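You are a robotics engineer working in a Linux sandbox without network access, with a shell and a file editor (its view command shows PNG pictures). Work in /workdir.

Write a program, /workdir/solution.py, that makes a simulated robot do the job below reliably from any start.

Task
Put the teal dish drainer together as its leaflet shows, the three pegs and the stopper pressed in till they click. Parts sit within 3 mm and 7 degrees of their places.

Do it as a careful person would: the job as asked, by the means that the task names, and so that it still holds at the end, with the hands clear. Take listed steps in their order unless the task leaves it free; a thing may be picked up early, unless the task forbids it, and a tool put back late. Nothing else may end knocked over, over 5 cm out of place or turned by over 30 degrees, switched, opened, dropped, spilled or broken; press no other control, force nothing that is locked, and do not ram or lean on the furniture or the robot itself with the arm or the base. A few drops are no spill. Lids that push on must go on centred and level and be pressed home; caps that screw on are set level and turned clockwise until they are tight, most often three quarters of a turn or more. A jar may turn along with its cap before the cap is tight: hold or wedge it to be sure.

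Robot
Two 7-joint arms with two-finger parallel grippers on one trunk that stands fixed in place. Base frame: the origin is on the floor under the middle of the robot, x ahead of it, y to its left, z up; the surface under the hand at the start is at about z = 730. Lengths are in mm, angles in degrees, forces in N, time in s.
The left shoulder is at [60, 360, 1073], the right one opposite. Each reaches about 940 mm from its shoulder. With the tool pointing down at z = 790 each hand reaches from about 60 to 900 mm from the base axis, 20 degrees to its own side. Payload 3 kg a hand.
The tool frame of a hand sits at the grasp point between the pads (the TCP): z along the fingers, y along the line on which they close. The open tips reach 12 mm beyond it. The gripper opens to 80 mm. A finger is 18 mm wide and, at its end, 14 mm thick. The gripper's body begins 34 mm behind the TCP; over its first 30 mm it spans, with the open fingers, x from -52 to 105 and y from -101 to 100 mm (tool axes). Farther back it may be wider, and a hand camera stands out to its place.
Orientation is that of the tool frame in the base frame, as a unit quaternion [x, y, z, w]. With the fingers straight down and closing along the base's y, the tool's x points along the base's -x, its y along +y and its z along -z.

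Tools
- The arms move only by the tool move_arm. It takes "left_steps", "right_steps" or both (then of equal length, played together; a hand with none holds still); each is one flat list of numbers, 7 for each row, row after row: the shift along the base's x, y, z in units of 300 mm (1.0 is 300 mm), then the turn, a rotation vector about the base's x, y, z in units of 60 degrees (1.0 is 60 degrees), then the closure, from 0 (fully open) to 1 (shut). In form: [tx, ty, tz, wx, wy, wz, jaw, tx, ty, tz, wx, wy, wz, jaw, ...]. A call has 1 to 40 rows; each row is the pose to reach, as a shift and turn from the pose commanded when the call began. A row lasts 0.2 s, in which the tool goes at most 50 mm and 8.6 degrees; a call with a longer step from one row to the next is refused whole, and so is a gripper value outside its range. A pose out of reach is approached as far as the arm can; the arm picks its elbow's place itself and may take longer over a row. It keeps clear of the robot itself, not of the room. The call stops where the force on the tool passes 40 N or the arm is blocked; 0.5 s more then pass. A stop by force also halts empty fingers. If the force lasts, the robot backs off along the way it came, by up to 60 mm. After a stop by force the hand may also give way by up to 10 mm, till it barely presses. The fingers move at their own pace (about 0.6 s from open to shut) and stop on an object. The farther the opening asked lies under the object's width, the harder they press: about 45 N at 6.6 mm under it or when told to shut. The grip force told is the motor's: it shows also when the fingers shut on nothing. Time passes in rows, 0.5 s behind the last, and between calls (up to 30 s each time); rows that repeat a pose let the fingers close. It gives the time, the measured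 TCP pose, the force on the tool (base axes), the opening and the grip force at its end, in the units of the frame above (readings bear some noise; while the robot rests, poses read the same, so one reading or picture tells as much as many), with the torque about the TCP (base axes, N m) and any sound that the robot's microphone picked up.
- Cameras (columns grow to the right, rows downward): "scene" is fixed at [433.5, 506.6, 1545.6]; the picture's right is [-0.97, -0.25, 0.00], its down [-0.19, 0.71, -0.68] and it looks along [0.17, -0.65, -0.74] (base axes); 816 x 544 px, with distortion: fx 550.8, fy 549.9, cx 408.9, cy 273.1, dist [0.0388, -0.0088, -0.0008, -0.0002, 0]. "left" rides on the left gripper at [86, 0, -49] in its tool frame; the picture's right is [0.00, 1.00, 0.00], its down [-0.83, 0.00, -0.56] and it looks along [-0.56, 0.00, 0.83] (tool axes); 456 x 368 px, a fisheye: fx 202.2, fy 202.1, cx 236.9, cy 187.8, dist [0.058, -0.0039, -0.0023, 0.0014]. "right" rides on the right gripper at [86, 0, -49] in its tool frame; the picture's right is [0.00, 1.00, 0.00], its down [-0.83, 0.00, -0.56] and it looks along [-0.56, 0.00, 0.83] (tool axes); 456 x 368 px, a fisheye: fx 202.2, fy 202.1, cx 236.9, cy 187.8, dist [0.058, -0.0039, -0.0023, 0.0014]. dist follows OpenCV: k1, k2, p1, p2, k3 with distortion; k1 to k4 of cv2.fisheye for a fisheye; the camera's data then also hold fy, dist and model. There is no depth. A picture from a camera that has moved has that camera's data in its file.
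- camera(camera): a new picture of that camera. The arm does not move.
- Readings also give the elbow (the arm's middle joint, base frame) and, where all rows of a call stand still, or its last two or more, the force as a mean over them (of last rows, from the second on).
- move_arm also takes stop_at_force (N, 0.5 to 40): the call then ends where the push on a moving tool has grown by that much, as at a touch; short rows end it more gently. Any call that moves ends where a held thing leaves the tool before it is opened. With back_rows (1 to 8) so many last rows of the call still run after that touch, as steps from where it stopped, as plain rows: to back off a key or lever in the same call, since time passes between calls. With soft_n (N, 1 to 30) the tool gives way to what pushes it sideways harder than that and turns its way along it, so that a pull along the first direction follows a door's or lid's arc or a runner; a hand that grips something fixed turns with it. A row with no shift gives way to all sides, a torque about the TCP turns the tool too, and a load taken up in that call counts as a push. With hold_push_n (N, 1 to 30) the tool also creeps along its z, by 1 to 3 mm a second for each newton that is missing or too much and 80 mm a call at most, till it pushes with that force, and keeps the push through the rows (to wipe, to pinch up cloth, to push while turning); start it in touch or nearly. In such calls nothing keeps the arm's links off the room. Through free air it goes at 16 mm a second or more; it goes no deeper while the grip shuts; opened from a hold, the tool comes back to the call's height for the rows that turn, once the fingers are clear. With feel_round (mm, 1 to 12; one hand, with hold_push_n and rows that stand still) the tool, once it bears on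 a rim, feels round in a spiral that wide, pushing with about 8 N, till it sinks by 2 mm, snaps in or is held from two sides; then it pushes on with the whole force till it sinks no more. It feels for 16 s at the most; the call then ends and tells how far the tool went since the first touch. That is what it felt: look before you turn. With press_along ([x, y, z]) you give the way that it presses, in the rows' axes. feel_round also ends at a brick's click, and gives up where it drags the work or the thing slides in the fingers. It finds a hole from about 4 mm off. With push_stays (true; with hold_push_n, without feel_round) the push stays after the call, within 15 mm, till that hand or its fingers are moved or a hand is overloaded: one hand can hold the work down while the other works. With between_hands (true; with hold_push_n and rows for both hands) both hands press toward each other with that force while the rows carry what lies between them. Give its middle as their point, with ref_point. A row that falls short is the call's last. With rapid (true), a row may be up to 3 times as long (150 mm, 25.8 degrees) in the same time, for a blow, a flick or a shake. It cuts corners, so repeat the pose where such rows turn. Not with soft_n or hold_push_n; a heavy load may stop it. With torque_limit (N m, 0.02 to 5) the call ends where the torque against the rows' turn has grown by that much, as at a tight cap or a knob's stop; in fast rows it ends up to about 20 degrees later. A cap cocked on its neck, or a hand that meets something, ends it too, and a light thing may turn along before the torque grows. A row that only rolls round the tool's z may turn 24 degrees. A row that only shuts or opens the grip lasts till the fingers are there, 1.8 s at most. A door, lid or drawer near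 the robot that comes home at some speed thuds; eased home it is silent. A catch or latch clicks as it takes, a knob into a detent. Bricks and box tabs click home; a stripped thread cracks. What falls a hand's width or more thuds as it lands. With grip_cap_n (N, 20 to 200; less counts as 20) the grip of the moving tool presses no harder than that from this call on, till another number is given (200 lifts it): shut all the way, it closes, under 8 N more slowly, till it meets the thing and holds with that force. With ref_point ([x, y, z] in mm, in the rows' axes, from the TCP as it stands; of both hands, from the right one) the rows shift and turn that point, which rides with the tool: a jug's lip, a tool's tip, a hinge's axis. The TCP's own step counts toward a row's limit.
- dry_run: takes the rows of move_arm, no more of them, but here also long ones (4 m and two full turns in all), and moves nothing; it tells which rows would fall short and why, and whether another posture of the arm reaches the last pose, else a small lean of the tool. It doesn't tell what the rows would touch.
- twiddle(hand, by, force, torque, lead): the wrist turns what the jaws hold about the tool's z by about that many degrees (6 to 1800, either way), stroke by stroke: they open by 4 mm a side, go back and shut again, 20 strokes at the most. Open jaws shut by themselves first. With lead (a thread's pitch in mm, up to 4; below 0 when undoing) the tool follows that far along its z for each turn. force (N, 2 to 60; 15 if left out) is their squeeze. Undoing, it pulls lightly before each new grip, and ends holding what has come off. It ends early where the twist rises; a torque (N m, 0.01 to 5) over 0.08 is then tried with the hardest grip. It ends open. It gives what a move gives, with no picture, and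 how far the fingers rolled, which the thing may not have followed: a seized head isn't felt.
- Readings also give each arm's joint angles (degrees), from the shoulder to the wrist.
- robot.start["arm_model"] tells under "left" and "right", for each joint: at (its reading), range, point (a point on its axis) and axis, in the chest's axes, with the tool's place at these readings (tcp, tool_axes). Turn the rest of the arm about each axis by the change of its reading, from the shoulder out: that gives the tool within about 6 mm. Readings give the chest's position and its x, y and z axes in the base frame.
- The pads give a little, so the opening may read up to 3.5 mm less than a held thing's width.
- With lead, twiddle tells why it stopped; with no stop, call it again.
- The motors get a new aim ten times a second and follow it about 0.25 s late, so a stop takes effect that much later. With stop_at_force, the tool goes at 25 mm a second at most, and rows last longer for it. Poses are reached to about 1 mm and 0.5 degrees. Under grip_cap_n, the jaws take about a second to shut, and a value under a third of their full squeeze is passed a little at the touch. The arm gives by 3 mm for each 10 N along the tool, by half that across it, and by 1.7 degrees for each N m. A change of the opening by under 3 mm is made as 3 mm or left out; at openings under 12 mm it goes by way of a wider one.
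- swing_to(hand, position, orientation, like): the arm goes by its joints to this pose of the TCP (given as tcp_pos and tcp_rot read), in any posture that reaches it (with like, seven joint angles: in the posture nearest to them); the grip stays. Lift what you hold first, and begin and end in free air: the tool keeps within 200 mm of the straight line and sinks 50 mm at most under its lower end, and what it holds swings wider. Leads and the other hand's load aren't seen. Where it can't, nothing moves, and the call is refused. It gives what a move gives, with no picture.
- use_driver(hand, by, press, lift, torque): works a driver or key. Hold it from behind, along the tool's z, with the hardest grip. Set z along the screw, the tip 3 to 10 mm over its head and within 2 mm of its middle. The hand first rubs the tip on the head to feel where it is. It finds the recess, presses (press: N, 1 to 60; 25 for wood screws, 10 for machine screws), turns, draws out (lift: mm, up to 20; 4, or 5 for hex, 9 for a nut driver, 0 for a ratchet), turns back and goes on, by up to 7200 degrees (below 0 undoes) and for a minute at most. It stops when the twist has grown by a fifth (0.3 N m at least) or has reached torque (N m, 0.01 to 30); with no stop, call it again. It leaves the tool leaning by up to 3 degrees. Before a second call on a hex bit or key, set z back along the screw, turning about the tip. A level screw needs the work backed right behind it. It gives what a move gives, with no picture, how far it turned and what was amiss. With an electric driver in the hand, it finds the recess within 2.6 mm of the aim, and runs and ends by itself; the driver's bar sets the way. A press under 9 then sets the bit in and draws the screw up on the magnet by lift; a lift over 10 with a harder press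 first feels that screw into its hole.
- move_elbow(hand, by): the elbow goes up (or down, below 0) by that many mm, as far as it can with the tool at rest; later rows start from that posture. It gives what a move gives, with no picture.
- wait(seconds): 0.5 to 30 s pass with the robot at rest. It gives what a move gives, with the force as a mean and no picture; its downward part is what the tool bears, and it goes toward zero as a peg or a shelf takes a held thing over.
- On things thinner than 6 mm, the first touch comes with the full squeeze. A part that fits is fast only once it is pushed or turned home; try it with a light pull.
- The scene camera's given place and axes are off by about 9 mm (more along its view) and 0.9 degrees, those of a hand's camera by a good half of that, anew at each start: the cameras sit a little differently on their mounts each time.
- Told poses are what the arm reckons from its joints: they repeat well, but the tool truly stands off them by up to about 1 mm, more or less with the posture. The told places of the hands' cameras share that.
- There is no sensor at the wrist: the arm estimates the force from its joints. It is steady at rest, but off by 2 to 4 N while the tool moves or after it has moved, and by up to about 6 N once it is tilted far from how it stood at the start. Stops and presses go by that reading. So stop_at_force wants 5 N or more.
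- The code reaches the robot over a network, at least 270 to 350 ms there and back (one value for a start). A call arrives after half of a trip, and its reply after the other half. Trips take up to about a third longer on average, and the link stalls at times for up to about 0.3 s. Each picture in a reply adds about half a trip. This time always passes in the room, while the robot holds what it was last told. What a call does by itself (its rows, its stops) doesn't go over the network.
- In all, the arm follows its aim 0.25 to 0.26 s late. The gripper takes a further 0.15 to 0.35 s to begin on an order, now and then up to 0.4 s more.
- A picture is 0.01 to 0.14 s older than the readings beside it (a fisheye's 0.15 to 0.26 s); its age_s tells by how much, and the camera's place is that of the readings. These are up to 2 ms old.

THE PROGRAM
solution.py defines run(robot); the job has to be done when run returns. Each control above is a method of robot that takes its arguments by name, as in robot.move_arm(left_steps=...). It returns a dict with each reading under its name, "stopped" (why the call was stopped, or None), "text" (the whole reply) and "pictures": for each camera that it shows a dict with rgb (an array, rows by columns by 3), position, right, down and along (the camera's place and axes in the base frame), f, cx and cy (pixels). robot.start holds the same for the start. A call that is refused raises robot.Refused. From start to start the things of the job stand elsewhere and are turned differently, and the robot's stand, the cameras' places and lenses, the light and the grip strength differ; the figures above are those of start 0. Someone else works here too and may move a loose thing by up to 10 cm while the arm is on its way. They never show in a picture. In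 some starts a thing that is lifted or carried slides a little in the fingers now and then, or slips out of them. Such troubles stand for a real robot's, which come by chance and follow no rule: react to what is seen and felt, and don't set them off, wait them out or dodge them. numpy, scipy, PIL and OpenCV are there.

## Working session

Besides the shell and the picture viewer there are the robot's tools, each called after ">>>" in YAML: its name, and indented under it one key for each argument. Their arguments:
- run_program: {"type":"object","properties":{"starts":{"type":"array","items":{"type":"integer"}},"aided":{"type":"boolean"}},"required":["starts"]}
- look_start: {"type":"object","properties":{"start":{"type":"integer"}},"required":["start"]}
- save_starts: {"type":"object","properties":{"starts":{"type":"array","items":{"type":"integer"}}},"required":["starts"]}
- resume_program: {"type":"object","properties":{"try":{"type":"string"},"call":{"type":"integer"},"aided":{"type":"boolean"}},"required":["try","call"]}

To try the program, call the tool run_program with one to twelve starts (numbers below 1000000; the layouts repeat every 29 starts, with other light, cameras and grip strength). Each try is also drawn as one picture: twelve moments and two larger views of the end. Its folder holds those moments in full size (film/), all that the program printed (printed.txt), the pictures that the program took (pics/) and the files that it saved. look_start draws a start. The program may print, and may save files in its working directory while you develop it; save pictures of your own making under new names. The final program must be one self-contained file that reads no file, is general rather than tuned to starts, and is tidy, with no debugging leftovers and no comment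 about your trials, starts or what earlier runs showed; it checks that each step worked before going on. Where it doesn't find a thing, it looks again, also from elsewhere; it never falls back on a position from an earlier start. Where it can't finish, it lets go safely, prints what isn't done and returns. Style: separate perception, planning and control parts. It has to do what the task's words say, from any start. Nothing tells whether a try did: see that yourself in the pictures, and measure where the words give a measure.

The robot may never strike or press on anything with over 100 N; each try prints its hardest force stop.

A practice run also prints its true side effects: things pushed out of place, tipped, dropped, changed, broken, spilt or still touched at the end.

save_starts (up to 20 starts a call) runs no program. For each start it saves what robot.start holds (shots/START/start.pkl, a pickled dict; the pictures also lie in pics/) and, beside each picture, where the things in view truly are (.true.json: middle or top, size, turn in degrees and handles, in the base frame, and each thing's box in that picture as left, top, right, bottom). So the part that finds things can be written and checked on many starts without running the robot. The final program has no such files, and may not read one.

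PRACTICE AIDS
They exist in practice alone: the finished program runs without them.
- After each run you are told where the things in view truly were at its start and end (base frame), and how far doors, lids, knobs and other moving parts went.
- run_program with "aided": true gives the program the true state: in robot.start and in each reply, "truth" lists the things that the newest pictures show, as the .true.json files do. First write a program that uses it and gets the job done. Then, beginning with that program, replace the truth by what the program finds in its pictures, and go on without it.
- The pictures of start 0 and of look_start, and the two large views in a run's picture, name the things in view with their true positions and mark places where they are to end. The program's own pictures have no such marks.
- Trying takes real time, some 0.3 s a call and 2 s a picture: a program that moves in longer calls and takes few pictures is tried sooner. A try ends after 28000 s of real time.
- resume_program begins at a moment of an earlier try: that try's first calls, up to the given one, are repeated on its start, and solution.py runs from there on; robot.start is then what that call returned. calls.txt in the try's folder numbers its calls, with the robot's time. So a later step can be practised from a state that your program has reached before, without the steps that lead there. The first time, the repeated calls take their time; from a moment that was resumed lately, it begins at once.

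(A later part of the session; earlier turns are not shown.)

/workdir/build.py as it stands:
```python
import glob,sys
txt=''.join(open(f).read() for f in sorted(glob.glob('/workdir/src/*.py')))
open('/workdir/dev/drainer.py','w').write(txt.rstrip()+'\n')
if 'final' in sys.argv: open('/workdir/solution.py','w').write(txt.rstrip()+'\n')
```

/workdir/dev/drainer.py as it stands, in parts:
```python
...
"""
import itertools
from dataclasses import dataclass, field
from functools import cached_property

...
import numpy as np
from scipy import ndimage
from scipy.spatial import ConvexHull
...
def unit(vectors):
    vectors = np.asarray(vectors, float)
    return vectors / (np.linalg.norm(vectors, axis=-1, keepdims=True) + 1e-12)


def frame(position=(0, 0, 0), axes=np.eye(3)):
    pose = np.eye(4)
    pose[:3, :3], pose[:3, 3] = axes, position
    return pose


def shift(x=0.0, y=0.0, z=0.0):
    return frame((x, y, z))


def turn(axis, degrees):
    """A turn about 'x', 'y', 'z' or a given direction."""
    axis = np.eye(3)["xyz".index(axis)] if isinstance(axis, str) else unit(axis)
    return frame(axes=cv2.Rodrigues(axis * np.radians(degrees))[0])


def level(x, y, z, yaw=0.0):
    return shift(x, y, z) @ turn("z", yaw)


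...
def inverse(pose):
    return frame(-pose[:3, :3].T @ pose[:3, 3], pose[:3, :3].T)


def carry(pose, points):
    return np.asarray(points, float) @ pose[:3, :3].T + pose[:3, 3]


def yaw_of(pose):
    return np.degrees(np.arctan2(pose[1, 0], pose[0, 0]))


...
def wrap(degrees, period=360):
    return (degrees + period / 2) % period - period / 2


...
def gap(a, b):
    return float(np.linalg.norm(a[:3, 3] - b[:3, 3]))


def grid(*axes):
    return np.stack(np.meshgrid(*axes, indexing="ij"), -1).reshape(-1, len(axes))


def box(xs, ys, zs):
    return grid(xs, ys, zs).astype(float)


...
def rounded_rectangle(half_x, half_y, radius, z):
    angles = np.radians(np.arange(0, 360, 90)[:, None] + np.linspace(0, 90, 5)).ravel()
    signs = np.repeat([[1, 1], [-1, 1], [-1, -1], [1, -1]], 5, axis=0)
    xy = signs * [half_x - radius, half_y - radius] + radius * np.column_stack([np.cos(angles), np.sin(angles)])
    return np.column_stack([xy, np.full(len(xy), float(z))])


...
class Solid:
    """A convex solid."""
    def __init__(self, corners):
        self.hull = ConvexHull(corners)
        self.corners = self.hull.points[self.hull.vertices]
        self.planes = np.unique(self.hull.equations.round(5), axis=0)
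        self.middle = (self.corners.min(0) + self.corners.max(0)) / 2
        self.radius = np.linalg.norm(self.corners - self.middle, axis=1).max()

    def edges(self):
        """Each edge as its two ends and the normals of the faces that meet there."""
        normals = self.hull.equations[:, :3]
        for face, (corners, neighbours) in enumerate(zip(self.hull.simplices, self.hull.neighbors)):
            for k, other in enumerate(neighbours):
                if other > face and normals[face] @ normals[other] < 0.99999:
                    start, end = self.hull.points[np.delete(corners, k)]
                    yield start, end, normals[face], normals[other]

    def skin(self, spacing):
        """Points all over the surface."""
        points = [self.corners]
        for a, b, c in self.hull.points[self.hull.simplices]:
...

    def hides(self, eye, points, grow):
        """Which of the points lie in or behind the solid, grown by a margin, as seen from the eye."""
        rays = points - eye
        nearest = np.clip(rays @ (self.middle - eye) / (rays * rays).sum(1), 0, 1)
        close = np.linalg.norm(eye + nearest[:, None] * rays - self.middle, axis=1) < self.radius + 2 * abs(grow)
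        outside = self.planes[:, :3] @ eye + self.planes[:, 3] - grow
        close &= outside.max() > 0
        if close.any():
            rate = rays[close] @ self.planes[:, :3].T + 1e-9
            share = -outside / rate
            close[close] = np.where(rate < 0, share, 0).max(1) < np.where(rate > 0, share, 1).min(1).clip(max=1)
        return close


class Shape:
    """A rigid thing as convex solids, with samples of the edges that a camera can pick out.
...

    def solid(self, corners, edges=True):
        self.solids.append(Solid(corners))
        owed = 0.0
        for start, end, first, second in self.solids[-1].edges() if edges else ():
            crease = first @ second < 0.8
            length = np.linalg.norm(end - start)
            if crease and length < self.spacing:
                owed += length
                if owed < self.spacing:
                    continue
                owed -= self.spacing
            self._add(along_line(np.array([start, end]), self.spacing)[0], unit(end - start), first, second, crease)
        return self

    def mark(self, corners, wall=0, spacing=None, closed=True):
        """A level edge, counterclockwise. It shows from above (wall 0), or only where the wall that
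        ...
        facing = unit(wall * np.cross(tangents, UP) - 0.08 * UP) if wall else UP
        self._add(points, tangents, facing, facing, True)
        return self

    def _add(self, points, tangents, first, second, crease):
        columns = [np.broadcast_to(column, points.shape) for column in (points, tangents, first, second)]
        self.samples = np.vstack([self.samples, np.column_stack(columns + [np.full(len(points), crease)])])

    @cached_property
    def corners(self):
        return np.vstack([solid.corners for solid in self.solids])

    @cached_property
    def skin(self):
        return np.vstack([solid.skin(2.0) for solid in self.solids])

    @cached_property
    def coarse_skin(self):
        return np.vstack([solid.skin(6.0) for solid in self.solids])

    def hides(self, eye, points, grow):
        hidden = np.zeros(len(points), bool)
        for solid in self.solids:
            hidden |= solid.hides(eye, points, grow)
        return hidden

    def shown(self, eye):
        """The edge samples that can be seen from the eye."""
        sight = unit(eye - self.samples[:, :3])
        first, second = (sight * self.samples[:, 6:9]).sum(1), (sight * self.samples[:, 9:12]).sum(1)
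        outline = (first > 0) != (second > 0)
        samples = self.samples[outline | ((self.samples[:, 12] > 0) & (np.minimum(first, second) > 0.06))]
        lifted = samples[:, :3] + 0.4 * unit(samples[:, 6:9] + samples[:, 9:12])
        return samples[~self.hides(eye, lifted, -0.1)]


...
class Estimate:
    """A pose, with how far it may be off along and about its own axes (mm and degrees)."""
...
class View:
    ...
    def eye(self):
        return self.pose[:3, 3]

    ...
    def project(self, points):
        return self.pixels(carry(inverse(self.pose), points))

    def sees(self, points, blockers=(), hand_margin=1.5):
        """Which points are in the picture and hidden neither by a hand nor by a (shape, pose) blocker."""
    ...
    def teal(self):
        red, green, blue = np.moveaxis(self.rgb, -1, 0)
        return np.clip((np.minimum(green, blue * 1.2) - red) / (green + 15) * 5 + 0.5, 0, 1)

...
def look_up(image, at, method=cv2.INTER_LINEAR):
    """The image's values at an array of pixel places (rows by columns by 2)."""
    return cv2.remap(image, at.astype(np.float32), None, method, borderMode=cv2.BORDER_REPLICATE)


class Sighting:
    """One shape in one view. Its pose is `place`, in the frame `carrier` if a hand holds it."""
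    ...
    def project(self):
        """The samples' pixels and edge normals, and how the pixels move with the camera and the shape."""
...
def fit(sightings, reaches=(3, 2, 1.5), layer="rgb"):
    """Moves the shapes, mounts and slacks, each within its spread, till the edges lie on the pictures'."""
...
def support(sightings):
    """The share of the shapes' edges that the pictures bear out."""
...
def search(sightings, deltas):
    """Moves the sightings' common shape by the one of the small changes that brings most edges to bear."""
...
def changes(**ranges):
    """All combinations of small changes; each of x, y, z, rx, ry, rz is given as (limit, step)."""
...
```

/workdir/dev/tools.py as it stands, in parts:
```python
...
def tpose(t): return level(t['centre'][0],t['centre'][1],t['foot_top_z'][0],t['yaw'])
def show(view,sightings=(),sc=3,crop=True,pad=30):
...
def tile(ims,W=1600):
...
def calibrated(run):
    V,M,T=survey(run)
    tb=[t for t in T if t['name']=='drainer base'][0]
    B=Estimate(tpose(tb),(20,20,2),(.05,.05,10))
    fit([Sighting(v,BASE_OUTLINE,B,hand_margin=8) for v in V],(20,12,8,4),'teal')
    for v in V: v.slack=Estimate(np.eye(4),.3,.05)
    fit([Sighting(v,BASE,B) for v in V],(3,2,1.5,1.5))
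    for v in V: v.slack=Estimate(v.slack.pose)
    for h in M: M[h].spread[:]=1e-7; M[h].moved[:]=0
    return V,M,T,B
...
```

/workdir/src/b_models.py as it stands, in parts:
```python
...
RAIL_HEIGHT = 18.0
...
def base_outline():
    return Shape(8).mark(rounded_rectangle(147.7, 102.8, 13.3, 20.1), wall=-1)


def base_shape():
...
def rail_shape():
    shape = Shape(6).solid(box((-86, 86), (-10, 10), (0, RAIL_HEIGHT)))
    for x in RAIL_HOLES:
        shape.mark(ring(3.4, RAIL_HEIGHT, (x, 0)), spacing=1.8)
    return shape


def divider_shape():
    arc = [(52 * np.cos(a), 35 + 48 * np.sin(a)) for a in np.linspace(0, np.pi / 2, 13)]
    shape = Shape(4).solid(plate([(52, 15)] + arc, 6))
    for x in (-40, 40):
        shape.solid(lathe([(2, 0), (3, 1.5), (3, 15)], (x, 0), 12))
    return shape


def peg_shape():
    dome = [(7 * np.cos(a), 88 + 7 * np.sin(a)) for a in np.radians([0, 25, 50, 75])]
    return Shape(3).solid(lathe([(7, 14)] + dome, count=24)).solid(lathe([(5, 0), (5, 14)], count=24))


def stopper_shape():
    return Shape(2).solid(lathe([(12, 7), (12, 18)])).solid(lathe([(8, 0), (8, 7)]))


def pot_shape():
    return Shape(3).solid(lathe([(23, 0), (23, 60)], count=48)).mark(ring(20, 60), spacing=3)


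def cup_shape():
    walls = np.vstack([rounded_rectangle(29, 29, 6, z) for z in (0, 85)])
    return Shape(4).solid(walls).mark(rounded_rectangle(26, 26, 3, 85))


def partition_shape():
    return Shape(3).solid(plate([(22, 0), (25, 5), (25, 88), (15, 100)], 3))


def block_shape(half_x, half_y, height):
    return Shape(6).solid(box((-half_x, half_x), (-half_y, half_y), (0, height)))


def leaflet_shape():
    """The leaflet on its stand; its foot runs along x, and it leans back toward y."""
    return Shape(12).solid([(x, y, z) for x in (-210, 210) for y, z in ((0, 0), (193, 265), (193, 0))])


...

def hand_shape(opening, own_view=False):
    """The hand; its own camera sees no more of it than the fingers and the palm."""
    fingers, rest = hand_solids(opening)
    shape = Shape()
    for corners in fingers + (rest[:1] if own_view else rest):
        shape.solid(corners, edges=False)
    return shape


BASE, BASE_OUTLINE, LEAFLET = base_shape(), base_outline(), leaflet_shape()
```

View /workdir/v/a.png

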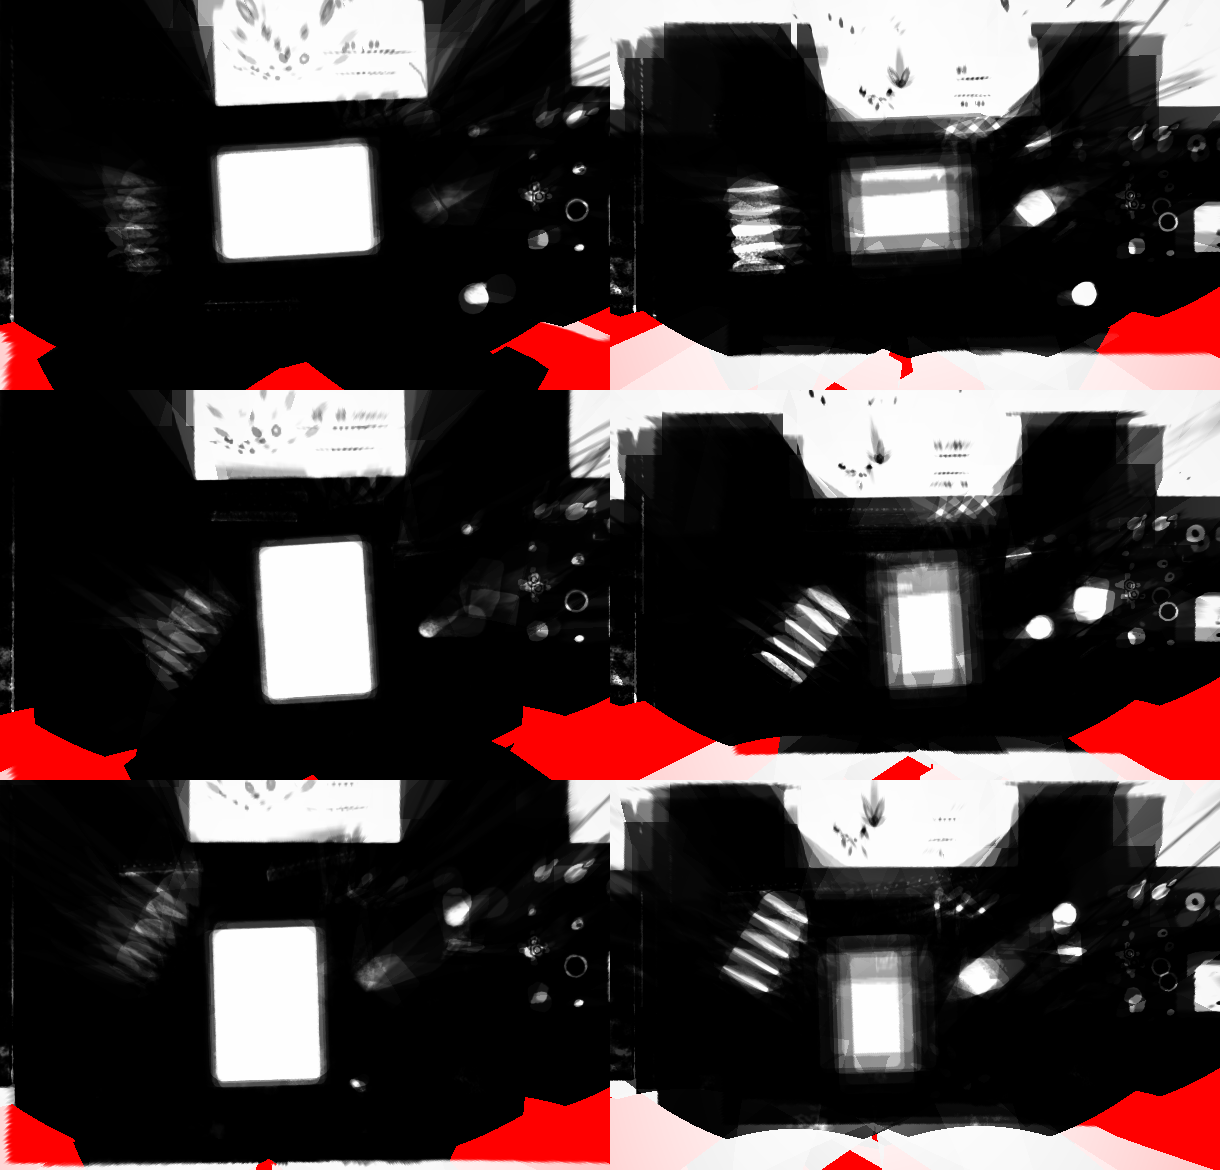

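```bash
cd /workdir && python3 - <<'E'
s=open('src/a_head.py').read()
s=s.replace("import itertools\nfrom dataclasses","import copy\nimport itertools\nfrom dataclasses").replace("from functools import cached_property","from functools import cache, cached_property").replace("from scipy import ndimage","from scipy import fft, ndimage")
s=s.replace('''        self.radius = np.linalg.norm(self.corners - self.middle, axis=1).max()
''','''        self.radius = np.linalg.norm(self.corners - self.middle, axis=1).max()

    def at(self, pose):
        moved = copy.copy(self)
        moved.corners, moved.middle = carry(pose, self.corners), carry(pose, self.middle)
        moved.planes = self.planes @ inverse(pose)
        return moved

    def span(self, places):
        """The heights of its underside and its top over each (x, y); the first is the greater beside it."""
        rise = self.planes[:, 2] + 1e-7
        heights = -(places @ self.planes[:, :2].T + self.planes[:, 3]) / rise
        return heights[:, rise < 0].max(1), heights[:, rise > 0].min(1)
''')
s=s.replace('''    def solid(self, corners, edges=True):
        self.solids.append(Solid(corners))
        owed = 0.0
        for start, end, first, second in self.solids[-1].edges() if edges else ():
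''','''    def solid(self, corners, edges=True):
        self.solids.append(Solid(corners))
        return self.contour(corners) if edges else self

    def contour(self, corners):
        """The edges of a convex solid, without its bulk."""
        owed = 0.0
        for start, end, first, second in Solid(corners).edges():
''')
s=s.replace('''    def _add(self, points''','''    def join(self, other, pose):
        directions = (other.samples[:, 3:12].reshape(-1, 3) @ pose[:3, :3].T).reshape(-1, 9)
        moved = np.column_stack([carry(pose, other.samples[:, :3]), directions, other.samples[:, 12]])
        self.samples = np.vstack([self.samples, moved])
        self.solids += [solid.at(pose) for solid in other.solids]
        return self

    def _add(self, points''')
a=s.index("    @cached_property\n    def skin(self):"); b=s.index("    def hides(self, eye, points, grow):\n        hidden")
s=s[:a]+'''    @cached_property
    def skin(self):
        return np.vstack([solid.skin(5.0) for solid in self.solids])

    def section(self, places, z):
        """Which of the (x, y) lie inside it at this height."""
        spans = [solid.span(places) for solid in self.solids]
        return np.any([(low <= z) & (z <= high) for low, high in spans], axis=0)

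'''+s[b:]
open('src/a_head.py','w').write(s)

s=open('src/b_models.py').read()
a=s.index("def cup_shape():"); b=s.index("def partition_shape")
s=s[:a]+'''def rib_shape():
    """The two pairs of ribs in the cup that guide the partition."""
    shape = Shape(4)
    for x, y in grid((-1, 1), (-1, 1)):
        shape.solid(box((x * 21.5, x * 26), (y * 2, y * 4.4), (3, 79)))
    return shape


def cup_shape():
    shape = Shape(4).contour(np.vstack([rounded_rectangle(29, 29, 5, z) for z in (0, 85)]))
    for quarter in range(4):
        shape.solid(carry(turn("z", 90 * quarter), box((26.2, 28.8), (-26.5, 26.5), (0, 85))), edges=False)
    return shape.mark(rounded_rectangle(26, 26, 2.5, 85))


'''+s[b:]
s=s.replace('''def leaflet_shape():''','''def slotted_block_shape():
    shape = block_shape(33, 22, 6)
    for side in (-1, 1):
        shape.solid(box((-33, 33), (side * 2, side * 13.5), (6, 26)))
    return shape


def leaflet_shape():''')
s=s[:s.index("BASE, BASE_OUTLINE, LEAFLET =")]+'''@dataclass(frozen=True, eq=False)
class Kind:
    """A kind of thing. `period` is the turn after which it looks the same (0 if it is round); `cues` name
    the picture layers and heights by which it is found; `riders` are the parts that come standing in it."""
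    name: str
    shape: Shape
    period: float
    cues: tuple = ()
    riders: tuple = ()
    count: int = 1


STOPPER = Kind("stopper", stopper_shape(), 0, (("edges", 18), ("grey", 14)))
RAIL = Kind("rail", rail_shape(), 180, (("edges", RAIL_HEIGHT),), count=2)
DIVIDER = Kind("divider", divider_shape(), 180)
PEG = Kind("peg", peg_shape(), 0)
POT = Kind("brush pot", pot_shape(), 0, (("edges", 60),))
CUP = Kind("cutlery cup", cup_shape(), 90, (("edges", 85),))
PARTITION = Kind("partition", partition_shape(), 180)
DIVIDER_BLOCK = Kind("divider block", block_shape(58, 95, 22), 180, (("edges", 22), ("grey", 55)),
                     tuple((DIVIDER, shift(0, y, 7)) for y in range(-80, 81, 40)))
PEG_BLOCK = Kind("peg block", block_shape(62, 18, 20), 180, (("edges", 20), ("grey", 30), ("grey", 55)),
                 tuple((PEG, shift(x, 0, 6)) for x in (-45, 0, 45)))
SLOTTED_BLOCK = Kind("slotted block", slotted_block_shape(), 180, (("orange", 40), ("orange", 80)),
                     ((PARTITION, shift(0, 0, 6)),))
BASE = Kind("base", base_shape(), 360, (("teal", 5),))
LEAFLET = Kind("leaflet", leaflet_shape(), 360, (("grey", 2),))
LOOSE_KINDS = (CUP, POT, DIVIDER_BLOCK, SLOTTED_BLOCK, RAIL, PEG_BLOCK, STOPPER)
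BASE_OUTLINE, RIBS = base_outline(), rib_shape()


'''
s=s.replace('''def hand_shape(opening''','''@cache
def hand_shape(opening''')
open('src/b_models.py','w').write(s)

s=open('src/c_vision.py').read()
s=s.replace('''    @cached_property
    def slopes(self):''','''    @cached_property
    def warmth(self):
        """How much redder each pixel is than the wood of the table."""
        warmth = np.log((self.rgb[..., 0] + 6) / (self.rgb[..., 2] + 6))
        return warmth - np.median(np.append(warmth[(warmth > 0.35) & (warmth < 1)], np.float32(0.6)))

    @cached_property
    def grey(self):
        return np.clip((-0.12 - self.warmth) / 0.14, 0, 1) * (1 - self.green)

    @cached_property
    def green(self):
        return np.clip((-0.7 - self.warmth) / 0.2, 0, 1)

    @cached_property
    def orange(self):
        return np.clip((self.warmth - 0.15) / 0.25, 0, 1)

    @cached_property
    def foreign(self):
        return np.maximum(self.grey + self.green, self.orange)

    @cached_property
    def slopes(self):''')
s=s.replace(" * (1 - self.green)"," * (1 - self.teal)").replace('''    @cached_property
    def green(self):
        return np.clip((-0.7 - self.warmth) / 0.2, 0, 1)

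''','').replace("self.grey + self.green","self.grey + self.teal").replace("(green + 15) * 5 + 0.5, 0, 1)","(green + 15) * 4, 0, 1)")
open('src/c_vision.py','w').write(s)
E
cat > src/d_world.py <<'E'
# ======================================================================================================
# Perception: finding things on the table, and keeping track of them
# ======================================================================================================

TABLE = 730.0
CELL = 2.0
AREA_X, AREA_Y = np.arange(330, 1050, CELL), np.arange(-640, 512, CELL)
SURE = 0.42


@dataclass(eq=False)
class Thing:
    """A thing in the room. One that stands in another, its host, has its place in the host's frame."""
    kind: Kind
    place: np.ndarray
    host: "Thing" = None

    @property
    def pose(self):
        return self.host.pose @ self.place if self.host else self.place

    @property
    def body(self):
        return self.kind.shape, self.pose


class Chart:
    """Several views laid over each other on level planes. What truly lies in a plane coincides there."""

    def __init__(self, views, blockers=()):
        self.views, self.blockers, self.layers = views, blockers, {}

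    def layer(self, name, height):
        if (name, height) not in self.layers:
            points = grid(AREA_X, AREA_Y, [TABLE + height]).reshape(len(AREA_X), len(AREA_Y), 3)
            sparse = points[2::4, 2::4].reshape(-1, 3)
            total, weights = 0, 0.15
            for view in self.views:
                rays = view.eye - sparse
                weight = view.sees(sparse, self.blockers, 6) * unit(rays)[:, 2] * 300 ** 2 / (rays * rays).sum(1)
                weight = np.kron(np.minimum(weight, 1).reshape(len(AREA_X) // 4, -1), np.ones((4, 4)))
                at = view.project(points)
                total = total + weight * (self.edges(view, at) if name == "edges" else look_up(getattr(view, name), at))
                weights = weights + weight
            self.layers[name, height] = total / weights
        return self.layers[name, height]

    @staticmethod
    def edges(view, at):
        """Edge strength and direction, as complex numbers with twice the direction's angle."""
        image = cv2.GaussianBlur(look_up(view.rgb, at), (0, 0), 0.6)
        scale = 8 * (cv2.GaussianBlur(image, (0, 0), 2).mean(2, keepdims=True) + 20)
        squared = (((cv2.Sobel(image, -1, 0, 1) + 1j * cv2.Sobel(image, -1, 1, 0)) / scale) ** 2).sum(2)
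        return squared / (np.abs(squared) + 0.05 ** 2)

    def guesses(self, shape, cues, yaws, count):
        """The level poses at which the shape's outlines and sections match the layers best."""
        stencils = [stencil(shape, *cue) for cue in cues]
        spectra = [fft.fft2(self.layer(*cue).astype(np.complex64)) for cue in cues]
        best, best_yaw = np.full(spectra[0].shape, -9.0), np.zeros(spectra[0].shape)
        step = np.degrees(2 * CELL / max(np.abs(places).max() for places, _ in stencils))
        for yaw in np.arange(yaws[0], yaws[1] + 0.1, step):
            spin, product = np.exp(1j * np.radians(yaw)), 0
            for (name, _), (places, weights), spectrum in zip(cues, stencils, spectra):
                kernel, cells = np.zeros_like(spectrum), np.round(places * spin / CELL)
                np.add.at(kernel, (cells.real.astype(int), cells.imag.astype(int)),
                          weights * (spin ** 2 if name == "edges" else 1))
                product = product + spectrum * fft.fft2(kernel).conj()
            merit = fft.ifft2(product).real
            best_yaw[merit > best] = yaw
            best = np.maximum(best, merit)
        peaks = np.argwhere(best == ndimage.maximum_filter(best, 11))
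        peaks = peaks[np.argsort(-best[tuple(peaks.T)])][:count]
        return [level(AREA_X[i], AREA_Y[j], TABLE, best_yaw[i, j]) for i, j in peaks]


def stencil(shape, layer, height):
    """Places (as complex numbers) and weights that pick the shape out of a chart's layer."""
    if layer == "edges":
        rows = shape.samples[(np.abs(shape.samples[:, 2] - height) < 0.1) & (np.abs(shape.samples[:, 5]) < 0.01)]
        return rows[:, :2] @ [1, 1j], -(rows[:, 3:5] @ [1, 1j]) ** 2 / len(rows)
    xs, ys = (np.arange(-limit, limit + 1) for limit in np.abs(shape.corners[:, :2]).max(0).round() + 14)
    places = grid(xs, ys)
    distance = ndimage.distance_transform_edt(~shape.section(places, height).reshape(len(xs), -1)).ravel()
    inside, around = distance == 0, (distance > 4) & (distance < 12)
    return (places @ [1, 1j])[inside | around], (inside / inside.sum() - around / around.sum())[inside | around]


def settle(views, shape, pose, blockers=(), within=6, round_thing=False):
    """Fits a level shape that lies within some mm of the given pose. Gives its pose and its support."""
    degrees = 0 if round_thing else min(20, np.degrees(within / np.abs(shape.corners[:, :2]).max()))
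    place = Estimate(pose, (30, 30, 0.3), (0, 0, 3 * degrees))
    sightings = [Sighting(view, shape, place, blockers) for view in views]
    step = max(1.5, within / 8)
    search(sightings, changes(x=(within, step), y=(within, step), rz=(degrees, degrees * step / within + 1e-6)))
    borne = fit(sightings, (3, 2, 1.5))
    return place.pose, borne


def ribs_across(views, pose, carrier=np.eye(4)):
    """The cup's pose, turned by a quarter if need be so that its ribs stand on its x axis."""
    def borne(candidate):
        walls = [(CUP.shape, carrier @ candidate)]
        return support([Sighting(view, RIBS, Estimate(candidate), walls, carrier) for view in views])
    return max((pose, pose @ turn("z", 90)), key=borne)


class World:
    """What the robot believes to stand on the table."""

    def __init__(self):
        self.things = []
        self.clutter = np.zeros((len(AREA_X), len(AREA_Y)))

    def all(self, kind):
        return [thing for thing in self.things if thing.kind is kind]

    @property
    def base(self):
        return self.all(BASE)[0]

    def riders(self, host):
        return [thing for thing in self.things if thing.host is host]

    def bodies(self, without=()):
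        return [thing.body for thing in self.things if thing not in without]

    def whole(self, host):
        """The shape of a thing with all that stands in it."""
        shape = Shape().join(host.kind.shape, np.eye(4))
        for rider in self.riders(host):
            shape.join(rider.kind.shape, rider.place)
        return shape

    def track(self, thing, views, within=6, blockers=()):
        """Corrects the pose of a free-standing thing from new views. Tells whether it is there."""
        others = self.bodies([thing] + self.riders(thing)) + list(blockers)
        pose, borne = settle(views, self.whole(thing), thing.pose, others, within, thing.kind.period == 0)
        if borne > SURE:
            thing.place = pose
        return borne > SURE

    def locate(self, thing, chart):
        """Searches the whole table for a free-standing thing. Tells whether it is there."""
        kind, riders, shape = thing.kind, self.riders(thing), self.whole(thing)
        others = self.bodies([thing] + riders)
        cues = [cue for cue in kind.cues if cue[0] == "edges" or cue[1] < shape.corners[:, 2].max()]
        found = []
        for guess in chart.guesses(shape, cues, (0, 360 if len(riders) > 1 else kind.period), 6):
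            found.append(settle(chart.views, shape, guess, others, 5, kind.period == 0))
        pose, borne = max(found, key=lambda pair: pair[1])
        DEBUG.append((kind.name, [round(b, 2) for _, b in found], pose))
        if borne > SURE:
            thing.place = ribs_across(chart.views, pose) if kind is CUP else pose
        return borne > SURE


DEBUG = []
E
python3 build.py; sed -i 's/Sighting(v,BASE,B)/Sighting(v,BASE.shape,B)/; s/hand_shape(l\[.state.\]\[h+._grip_width.\],True)/hand_shape(round(l["state"][h+"_grip_width"]),True)/' dev/tools.py
cat > /tmp/t10.py <<'E'
from tools import *
import drainer
N={'cutlery cup':'cutlery cup','brush pot':'brush pot','rail':'bamboo rail','stopper':'drain stopper'}
for s in range(100,110):
    V,M,T,B=calibrated(f'runs/008_start{s}'); t0=time.time()
    W=World(); W.things.append(Thing(BASE,B.pose)); ch=Chart(V); DEBUG.clear()
    for k in LOOSE_KINDS:
        for _ in range(k.count):
            t=Thing(k,level(0,0,0)); W.things+=[t]+[Thing(a,p,t) for a,p in k.riders]; W.locate(t,ch)
            n,b,p=DEBUG[-1]; tt=min([u for u in T if u['name']==N.get(n,n)],key=lambda u:gap(tpose(u),p))
            p=t.pose if t.pose[2,3]>1 else p
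            e=gap(tpose(tt),p); a=wrap(yaw_of(p)-tt['yaw'],180)*(k.period>0)
            print(f'{n[:5]} {e:.1f}/{a:.0f} {np.argmax(b)}:{max(b)},{sorted(b)[-2]}',end='|')
    print(round(time.time()-t0))
E
./py /tmp/t10.py
```

```text
cutle 2.1/-1 0:0.68,0.4|brush 1.7/-0 0:0.75,0.35|divid 0.6/-0 0:0.83,0.66|slott 2.1/-0 0:0.66,0.32|rail 1.3/0 0:0.84,0.69|rail 0.7/0 3:0.69,0.22|peg b 1.4/1 0:0.78,0.55|stopp 1.7/0 0:0.65,0.44|16
cutle 0.9/-0 0:0.67,0.39|brush 0.4/-0 0:0.62,0.36|divid 0.8/0 0:0.82,0.68|slott 0.8/-1 0:0.68,0.35|rail 0.4/0 0:0.74,0.67|rail 0.2/0 0:0.71,0.67|peg b 0.8/-0 0:0.83,0.58|stopp 1.6/-0 0:0.68,0.47|15
cutle 2.4/0 0:0.71,0.36|brush 1.4/-0 0:0.64,0.37|divid 2.0/-0 0:0.81,0.6|slott 1.2/-0 0:0.7,0.3|rail 2.0/0 0:0.79,0.75|rail 1.9/0 1:0.75,0.63|peg b 1.3/-0 0:0.8,0.57|stopp 1.6/0 0:0.72,0.51|17
cutle 1.4/0 0:0.69,0.38|brush 0.8/-0 0:0.67,0.35|divid 1.3/0 0:0.85,0.73|slott 0.8/-0 0:0.68,0.41|rail 0.4/0 0:0.84,0.79|rail 0.4/-0 1:0.8,0.7|peg b 0.5/0 0:0.85,0.61|stopp 1.3/0 0:0.7,0.5|17
cutle 1.3/0 0:0.65,0.38|brush 1.2/0 0:0.62,0.32|divid 0.8/0 0:0.78,0.65|slott 1.0/-0 0:0.65,0.34|rail 0.8/0 0:0.82,0.72|rail 0.9/0 0:0.88,0.77|peg b 1.0/0 0:0.83,0.58|stopp 1.5/0 0:0.65,0.47|16
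cutle 1.3/1 0:0.61,0.3|brush 0.5/0 0:0.64,0.39|divid 0.4/0 0:0.82,0.69|slott 0.7/1 0:0.66,0.33|rail 0.9/0 0:0.78,0.74|rail 0.6/-0 0:0.85,0.75|peg b 1.3/-0 0:0.78,0.56|stopp 1.1/0 0:0.64,0.43|17
cutle 0.8/1 0:0.66,0.41|brush 0.7/-0 0:0.71,0.35|divid 0.9/-0 0:0.83,0.7|slott 0.9/0 0:0.69,0.38|rail 0.9/-0 0:0.85,0.75|rail 0.8/-0 0:0.92,0.8|peg b 1.5/-0 0:0.82,0.61|stopp 1.4/-0 0:0.67,0.46|17
cutle 0.9/-1 0:0.62,0.39|brush 1.0/0 0:0.71,0.34|divid 0.6/-0 0:0.81,0.65|slott 0.5/-0 0:0.69,0.33|rail 0.8/-0 0:0.84,0.78|rail 0.9/-0 0:0.91,0.83|peg b 0.8/-0 0:0.85,0.62|stopp 1.1/0 0:0.7,0.52|17
cutle 1.3/-0 0:0.62,0.32|brush 0.5/0 0:0.66,0.34|divid 1.0/-0 0:0.74,0.58|slott 1.4/-1 0:0.64,0.33|rail 1.0/0 0:0.73,0.64|rail 1.3/0 0:0.86,0.64|peg b 1.1/0 0:0.83,0.59|stopp 1.3/-0 0:0.67,0.48|16
cutle 0.5/0 0:0.64,0.37|brush 1.4/-0 0:0.65,0.37|divid 0.9/-0 0:0.81,0.67|slott 0.8/0 0:0.65,0.33|rail 0.9/-0 0:0.79,0.75|rail 1.0/-0 1:0.75,0.68|peg b 0.9/0 0:0.81,0.54|stopp 0.9/-0 0:0.63,0.41|15
```

```bash
cd /workdir
cat > /tmp/t11.py <<'E'
from tools import *
ims=[]
for s in (100,109):
    V,M,T,B=calibrated(f'runs/008_start{s}')
    W=World(); W.things.append(Thing(BASE,B.pose)); ch=Chart(V)
    for k in LOOSE_KINDS:
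        for _ in range(k.count):
            t=Thing(k,level(0,0,0)); W.things+=[t]+[Thing(a,p,t) for a,p in k.riders]; W.locate(t,ch)
    g=ch.guesses(block_shape(210,30,5),LEAFLET.cues,(-125,-55),1)[0]@shift(y=-30)
    p,b=settle(V,LEAFLET.shape,g,W.bodies(),8); tt=[t for t in T if 'leaflet' in t['name']]
    print(g[:3,3],yaw_of(g),(p@shift(y=96.5))[:3,3],yaw_of(p),b,tt)
    W.things.append(Thing(LEAFLET,p))
    ims.append(show(V[10],[Sighting(V[10],LEAFLET.shape,Estimate(p))],1.6,False))
    ch=Chart(V,W.bodies()); H=np.zeros(W.clutter.shape); alive=np.ones(H.shape,bool)
    for z,z2 in zip((3,12,25,40,60,85,115),(12,25,40,60,85,115,150)):
        occ=ch.layer('foreign',z)>.55; occ=ndimage.binary_opening(occ)
        alive=ndimage.binary_dilation(alive,iterations=3)&occ; H[alive]=z2
    ims.append(cv2.applyColorMap((H[::-1,::-1]*1.7).astype(np.uint8),cv2.COLORMAP_TURBO))
cv2.imwrite('v/a.png',tile(ims,1320))
E
./py /tmp/t11.py
```

```text
[854.04 -83.63 730.  ] -86.88200852041231 [951.63 -76.11 733.57] -87.39918304628522 0.5102784283772722 [{'name': 'drainer leaflet', 'centre': [948.0, -79.0, 863.0], 'size': [420.0, 193.0, 265.0], 'yaw': -88.0, 'tilt': 0, 'foot_top_z': [730.0, 995.0]}]
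[988.   -28.01 730.  ] -89.97265647821672 [1076.35  -29.31  730.14] -91.1512514647249 0.19202248250237297 [{'name': 'drainer leaflet', 'centre': [979.0, -30.0, 863.0], 'size': [420.0, 193.0, 265.0], 'yaw': -90.0, 'tilt': 0, 'foot_top_z': [730.0, 995.0]}]
```

View /workdir/v/a.png

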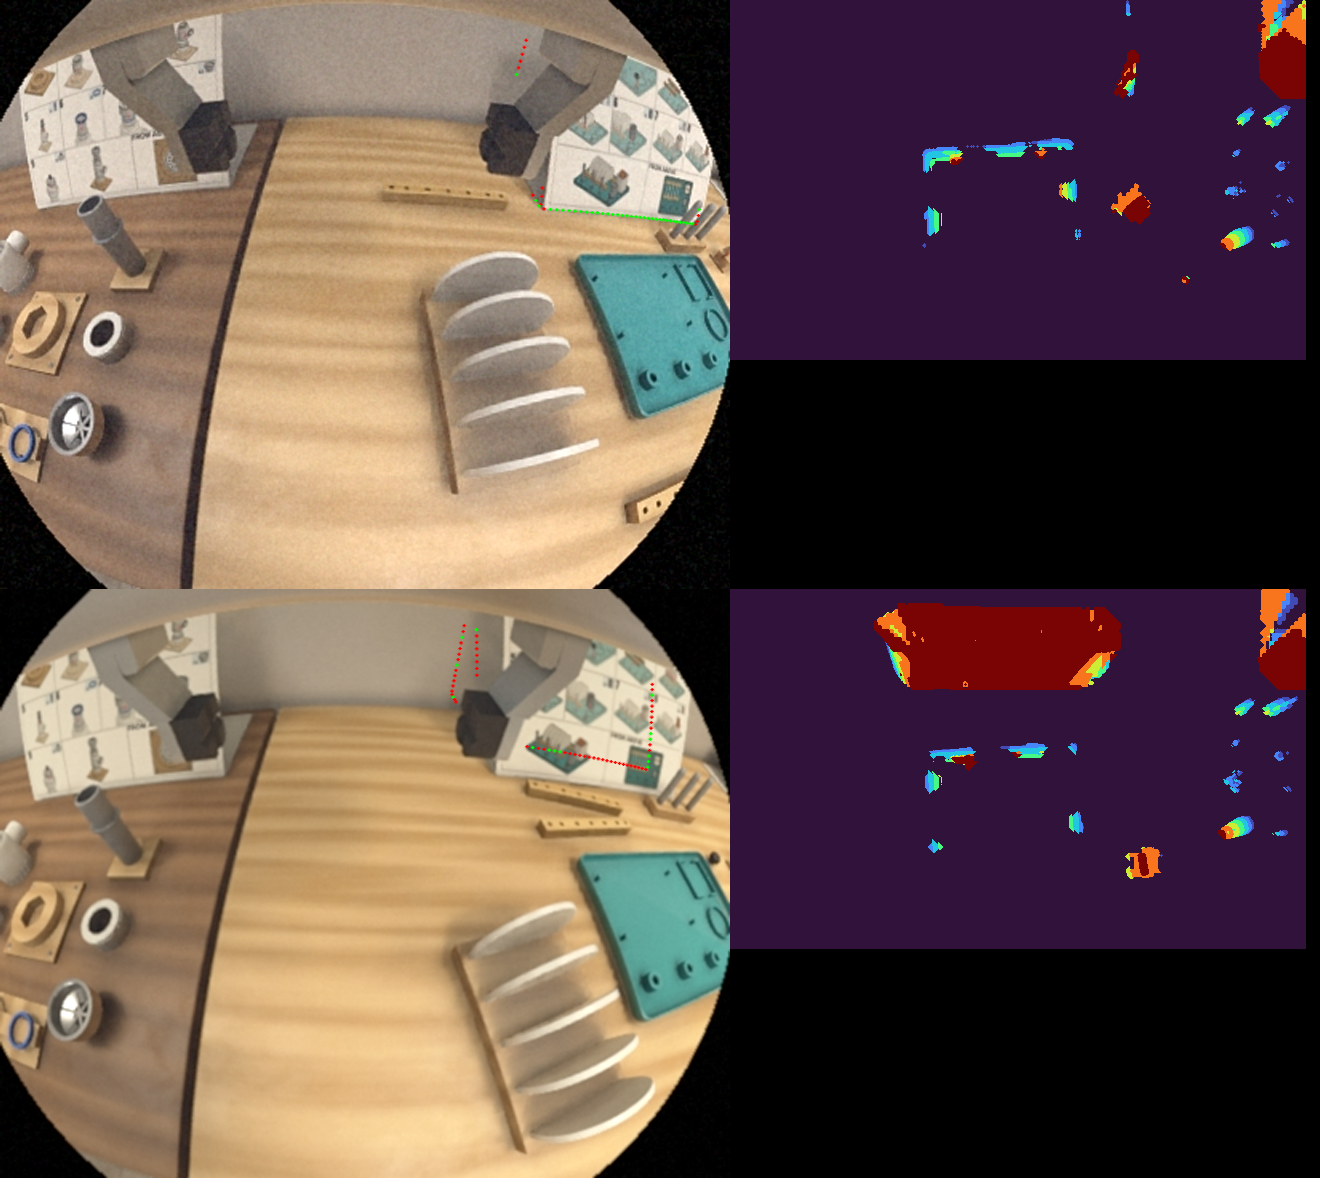

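```bash
cd /workdir && cat > /tmp/t12.py <<'E'
from tools import *
for s in (100,106,109):
    V,M,T,B=calibrated(f'runs/008_start{s}'); t=[t for t in T if 'leaflet' in t['name']][0]; o=[]
    for Y in range(60,200,8):
        sh=Shape(12).solid([(x, y, z) for x in (-210, 210) for y, z in ((0, 0), (Y, 265),(Y+1,265),(1,0))])
        e=Estimate(tpose(t)@shift(y=-96.5),(3,3,.01),(0,0,1)); b=fit([Sighting(v,sh,e) for v in V]); o.append((round(b,2),Y,e.moved[:2].round(1).tolist()))
    print(sorted(o)[-3:])
E
./py /tmp/t12.py
```

```text
[(0.44, 148, [1.7, 4.1]), (0.51, 132, [1.8, 4.7]), (0.54, 140, [1.5, 4.3])]
[(0.6, 148, [0.1, 3.3]), (0.62, 132, [1.2, 3.7]), (0.65, 140, [0.8, 3.5])]
[(0.47, 124, [0.2, 4.4]), (0.53, 132, [0.3, 4.1]), (0.53, 140, [-0.4, 3.4])]
```

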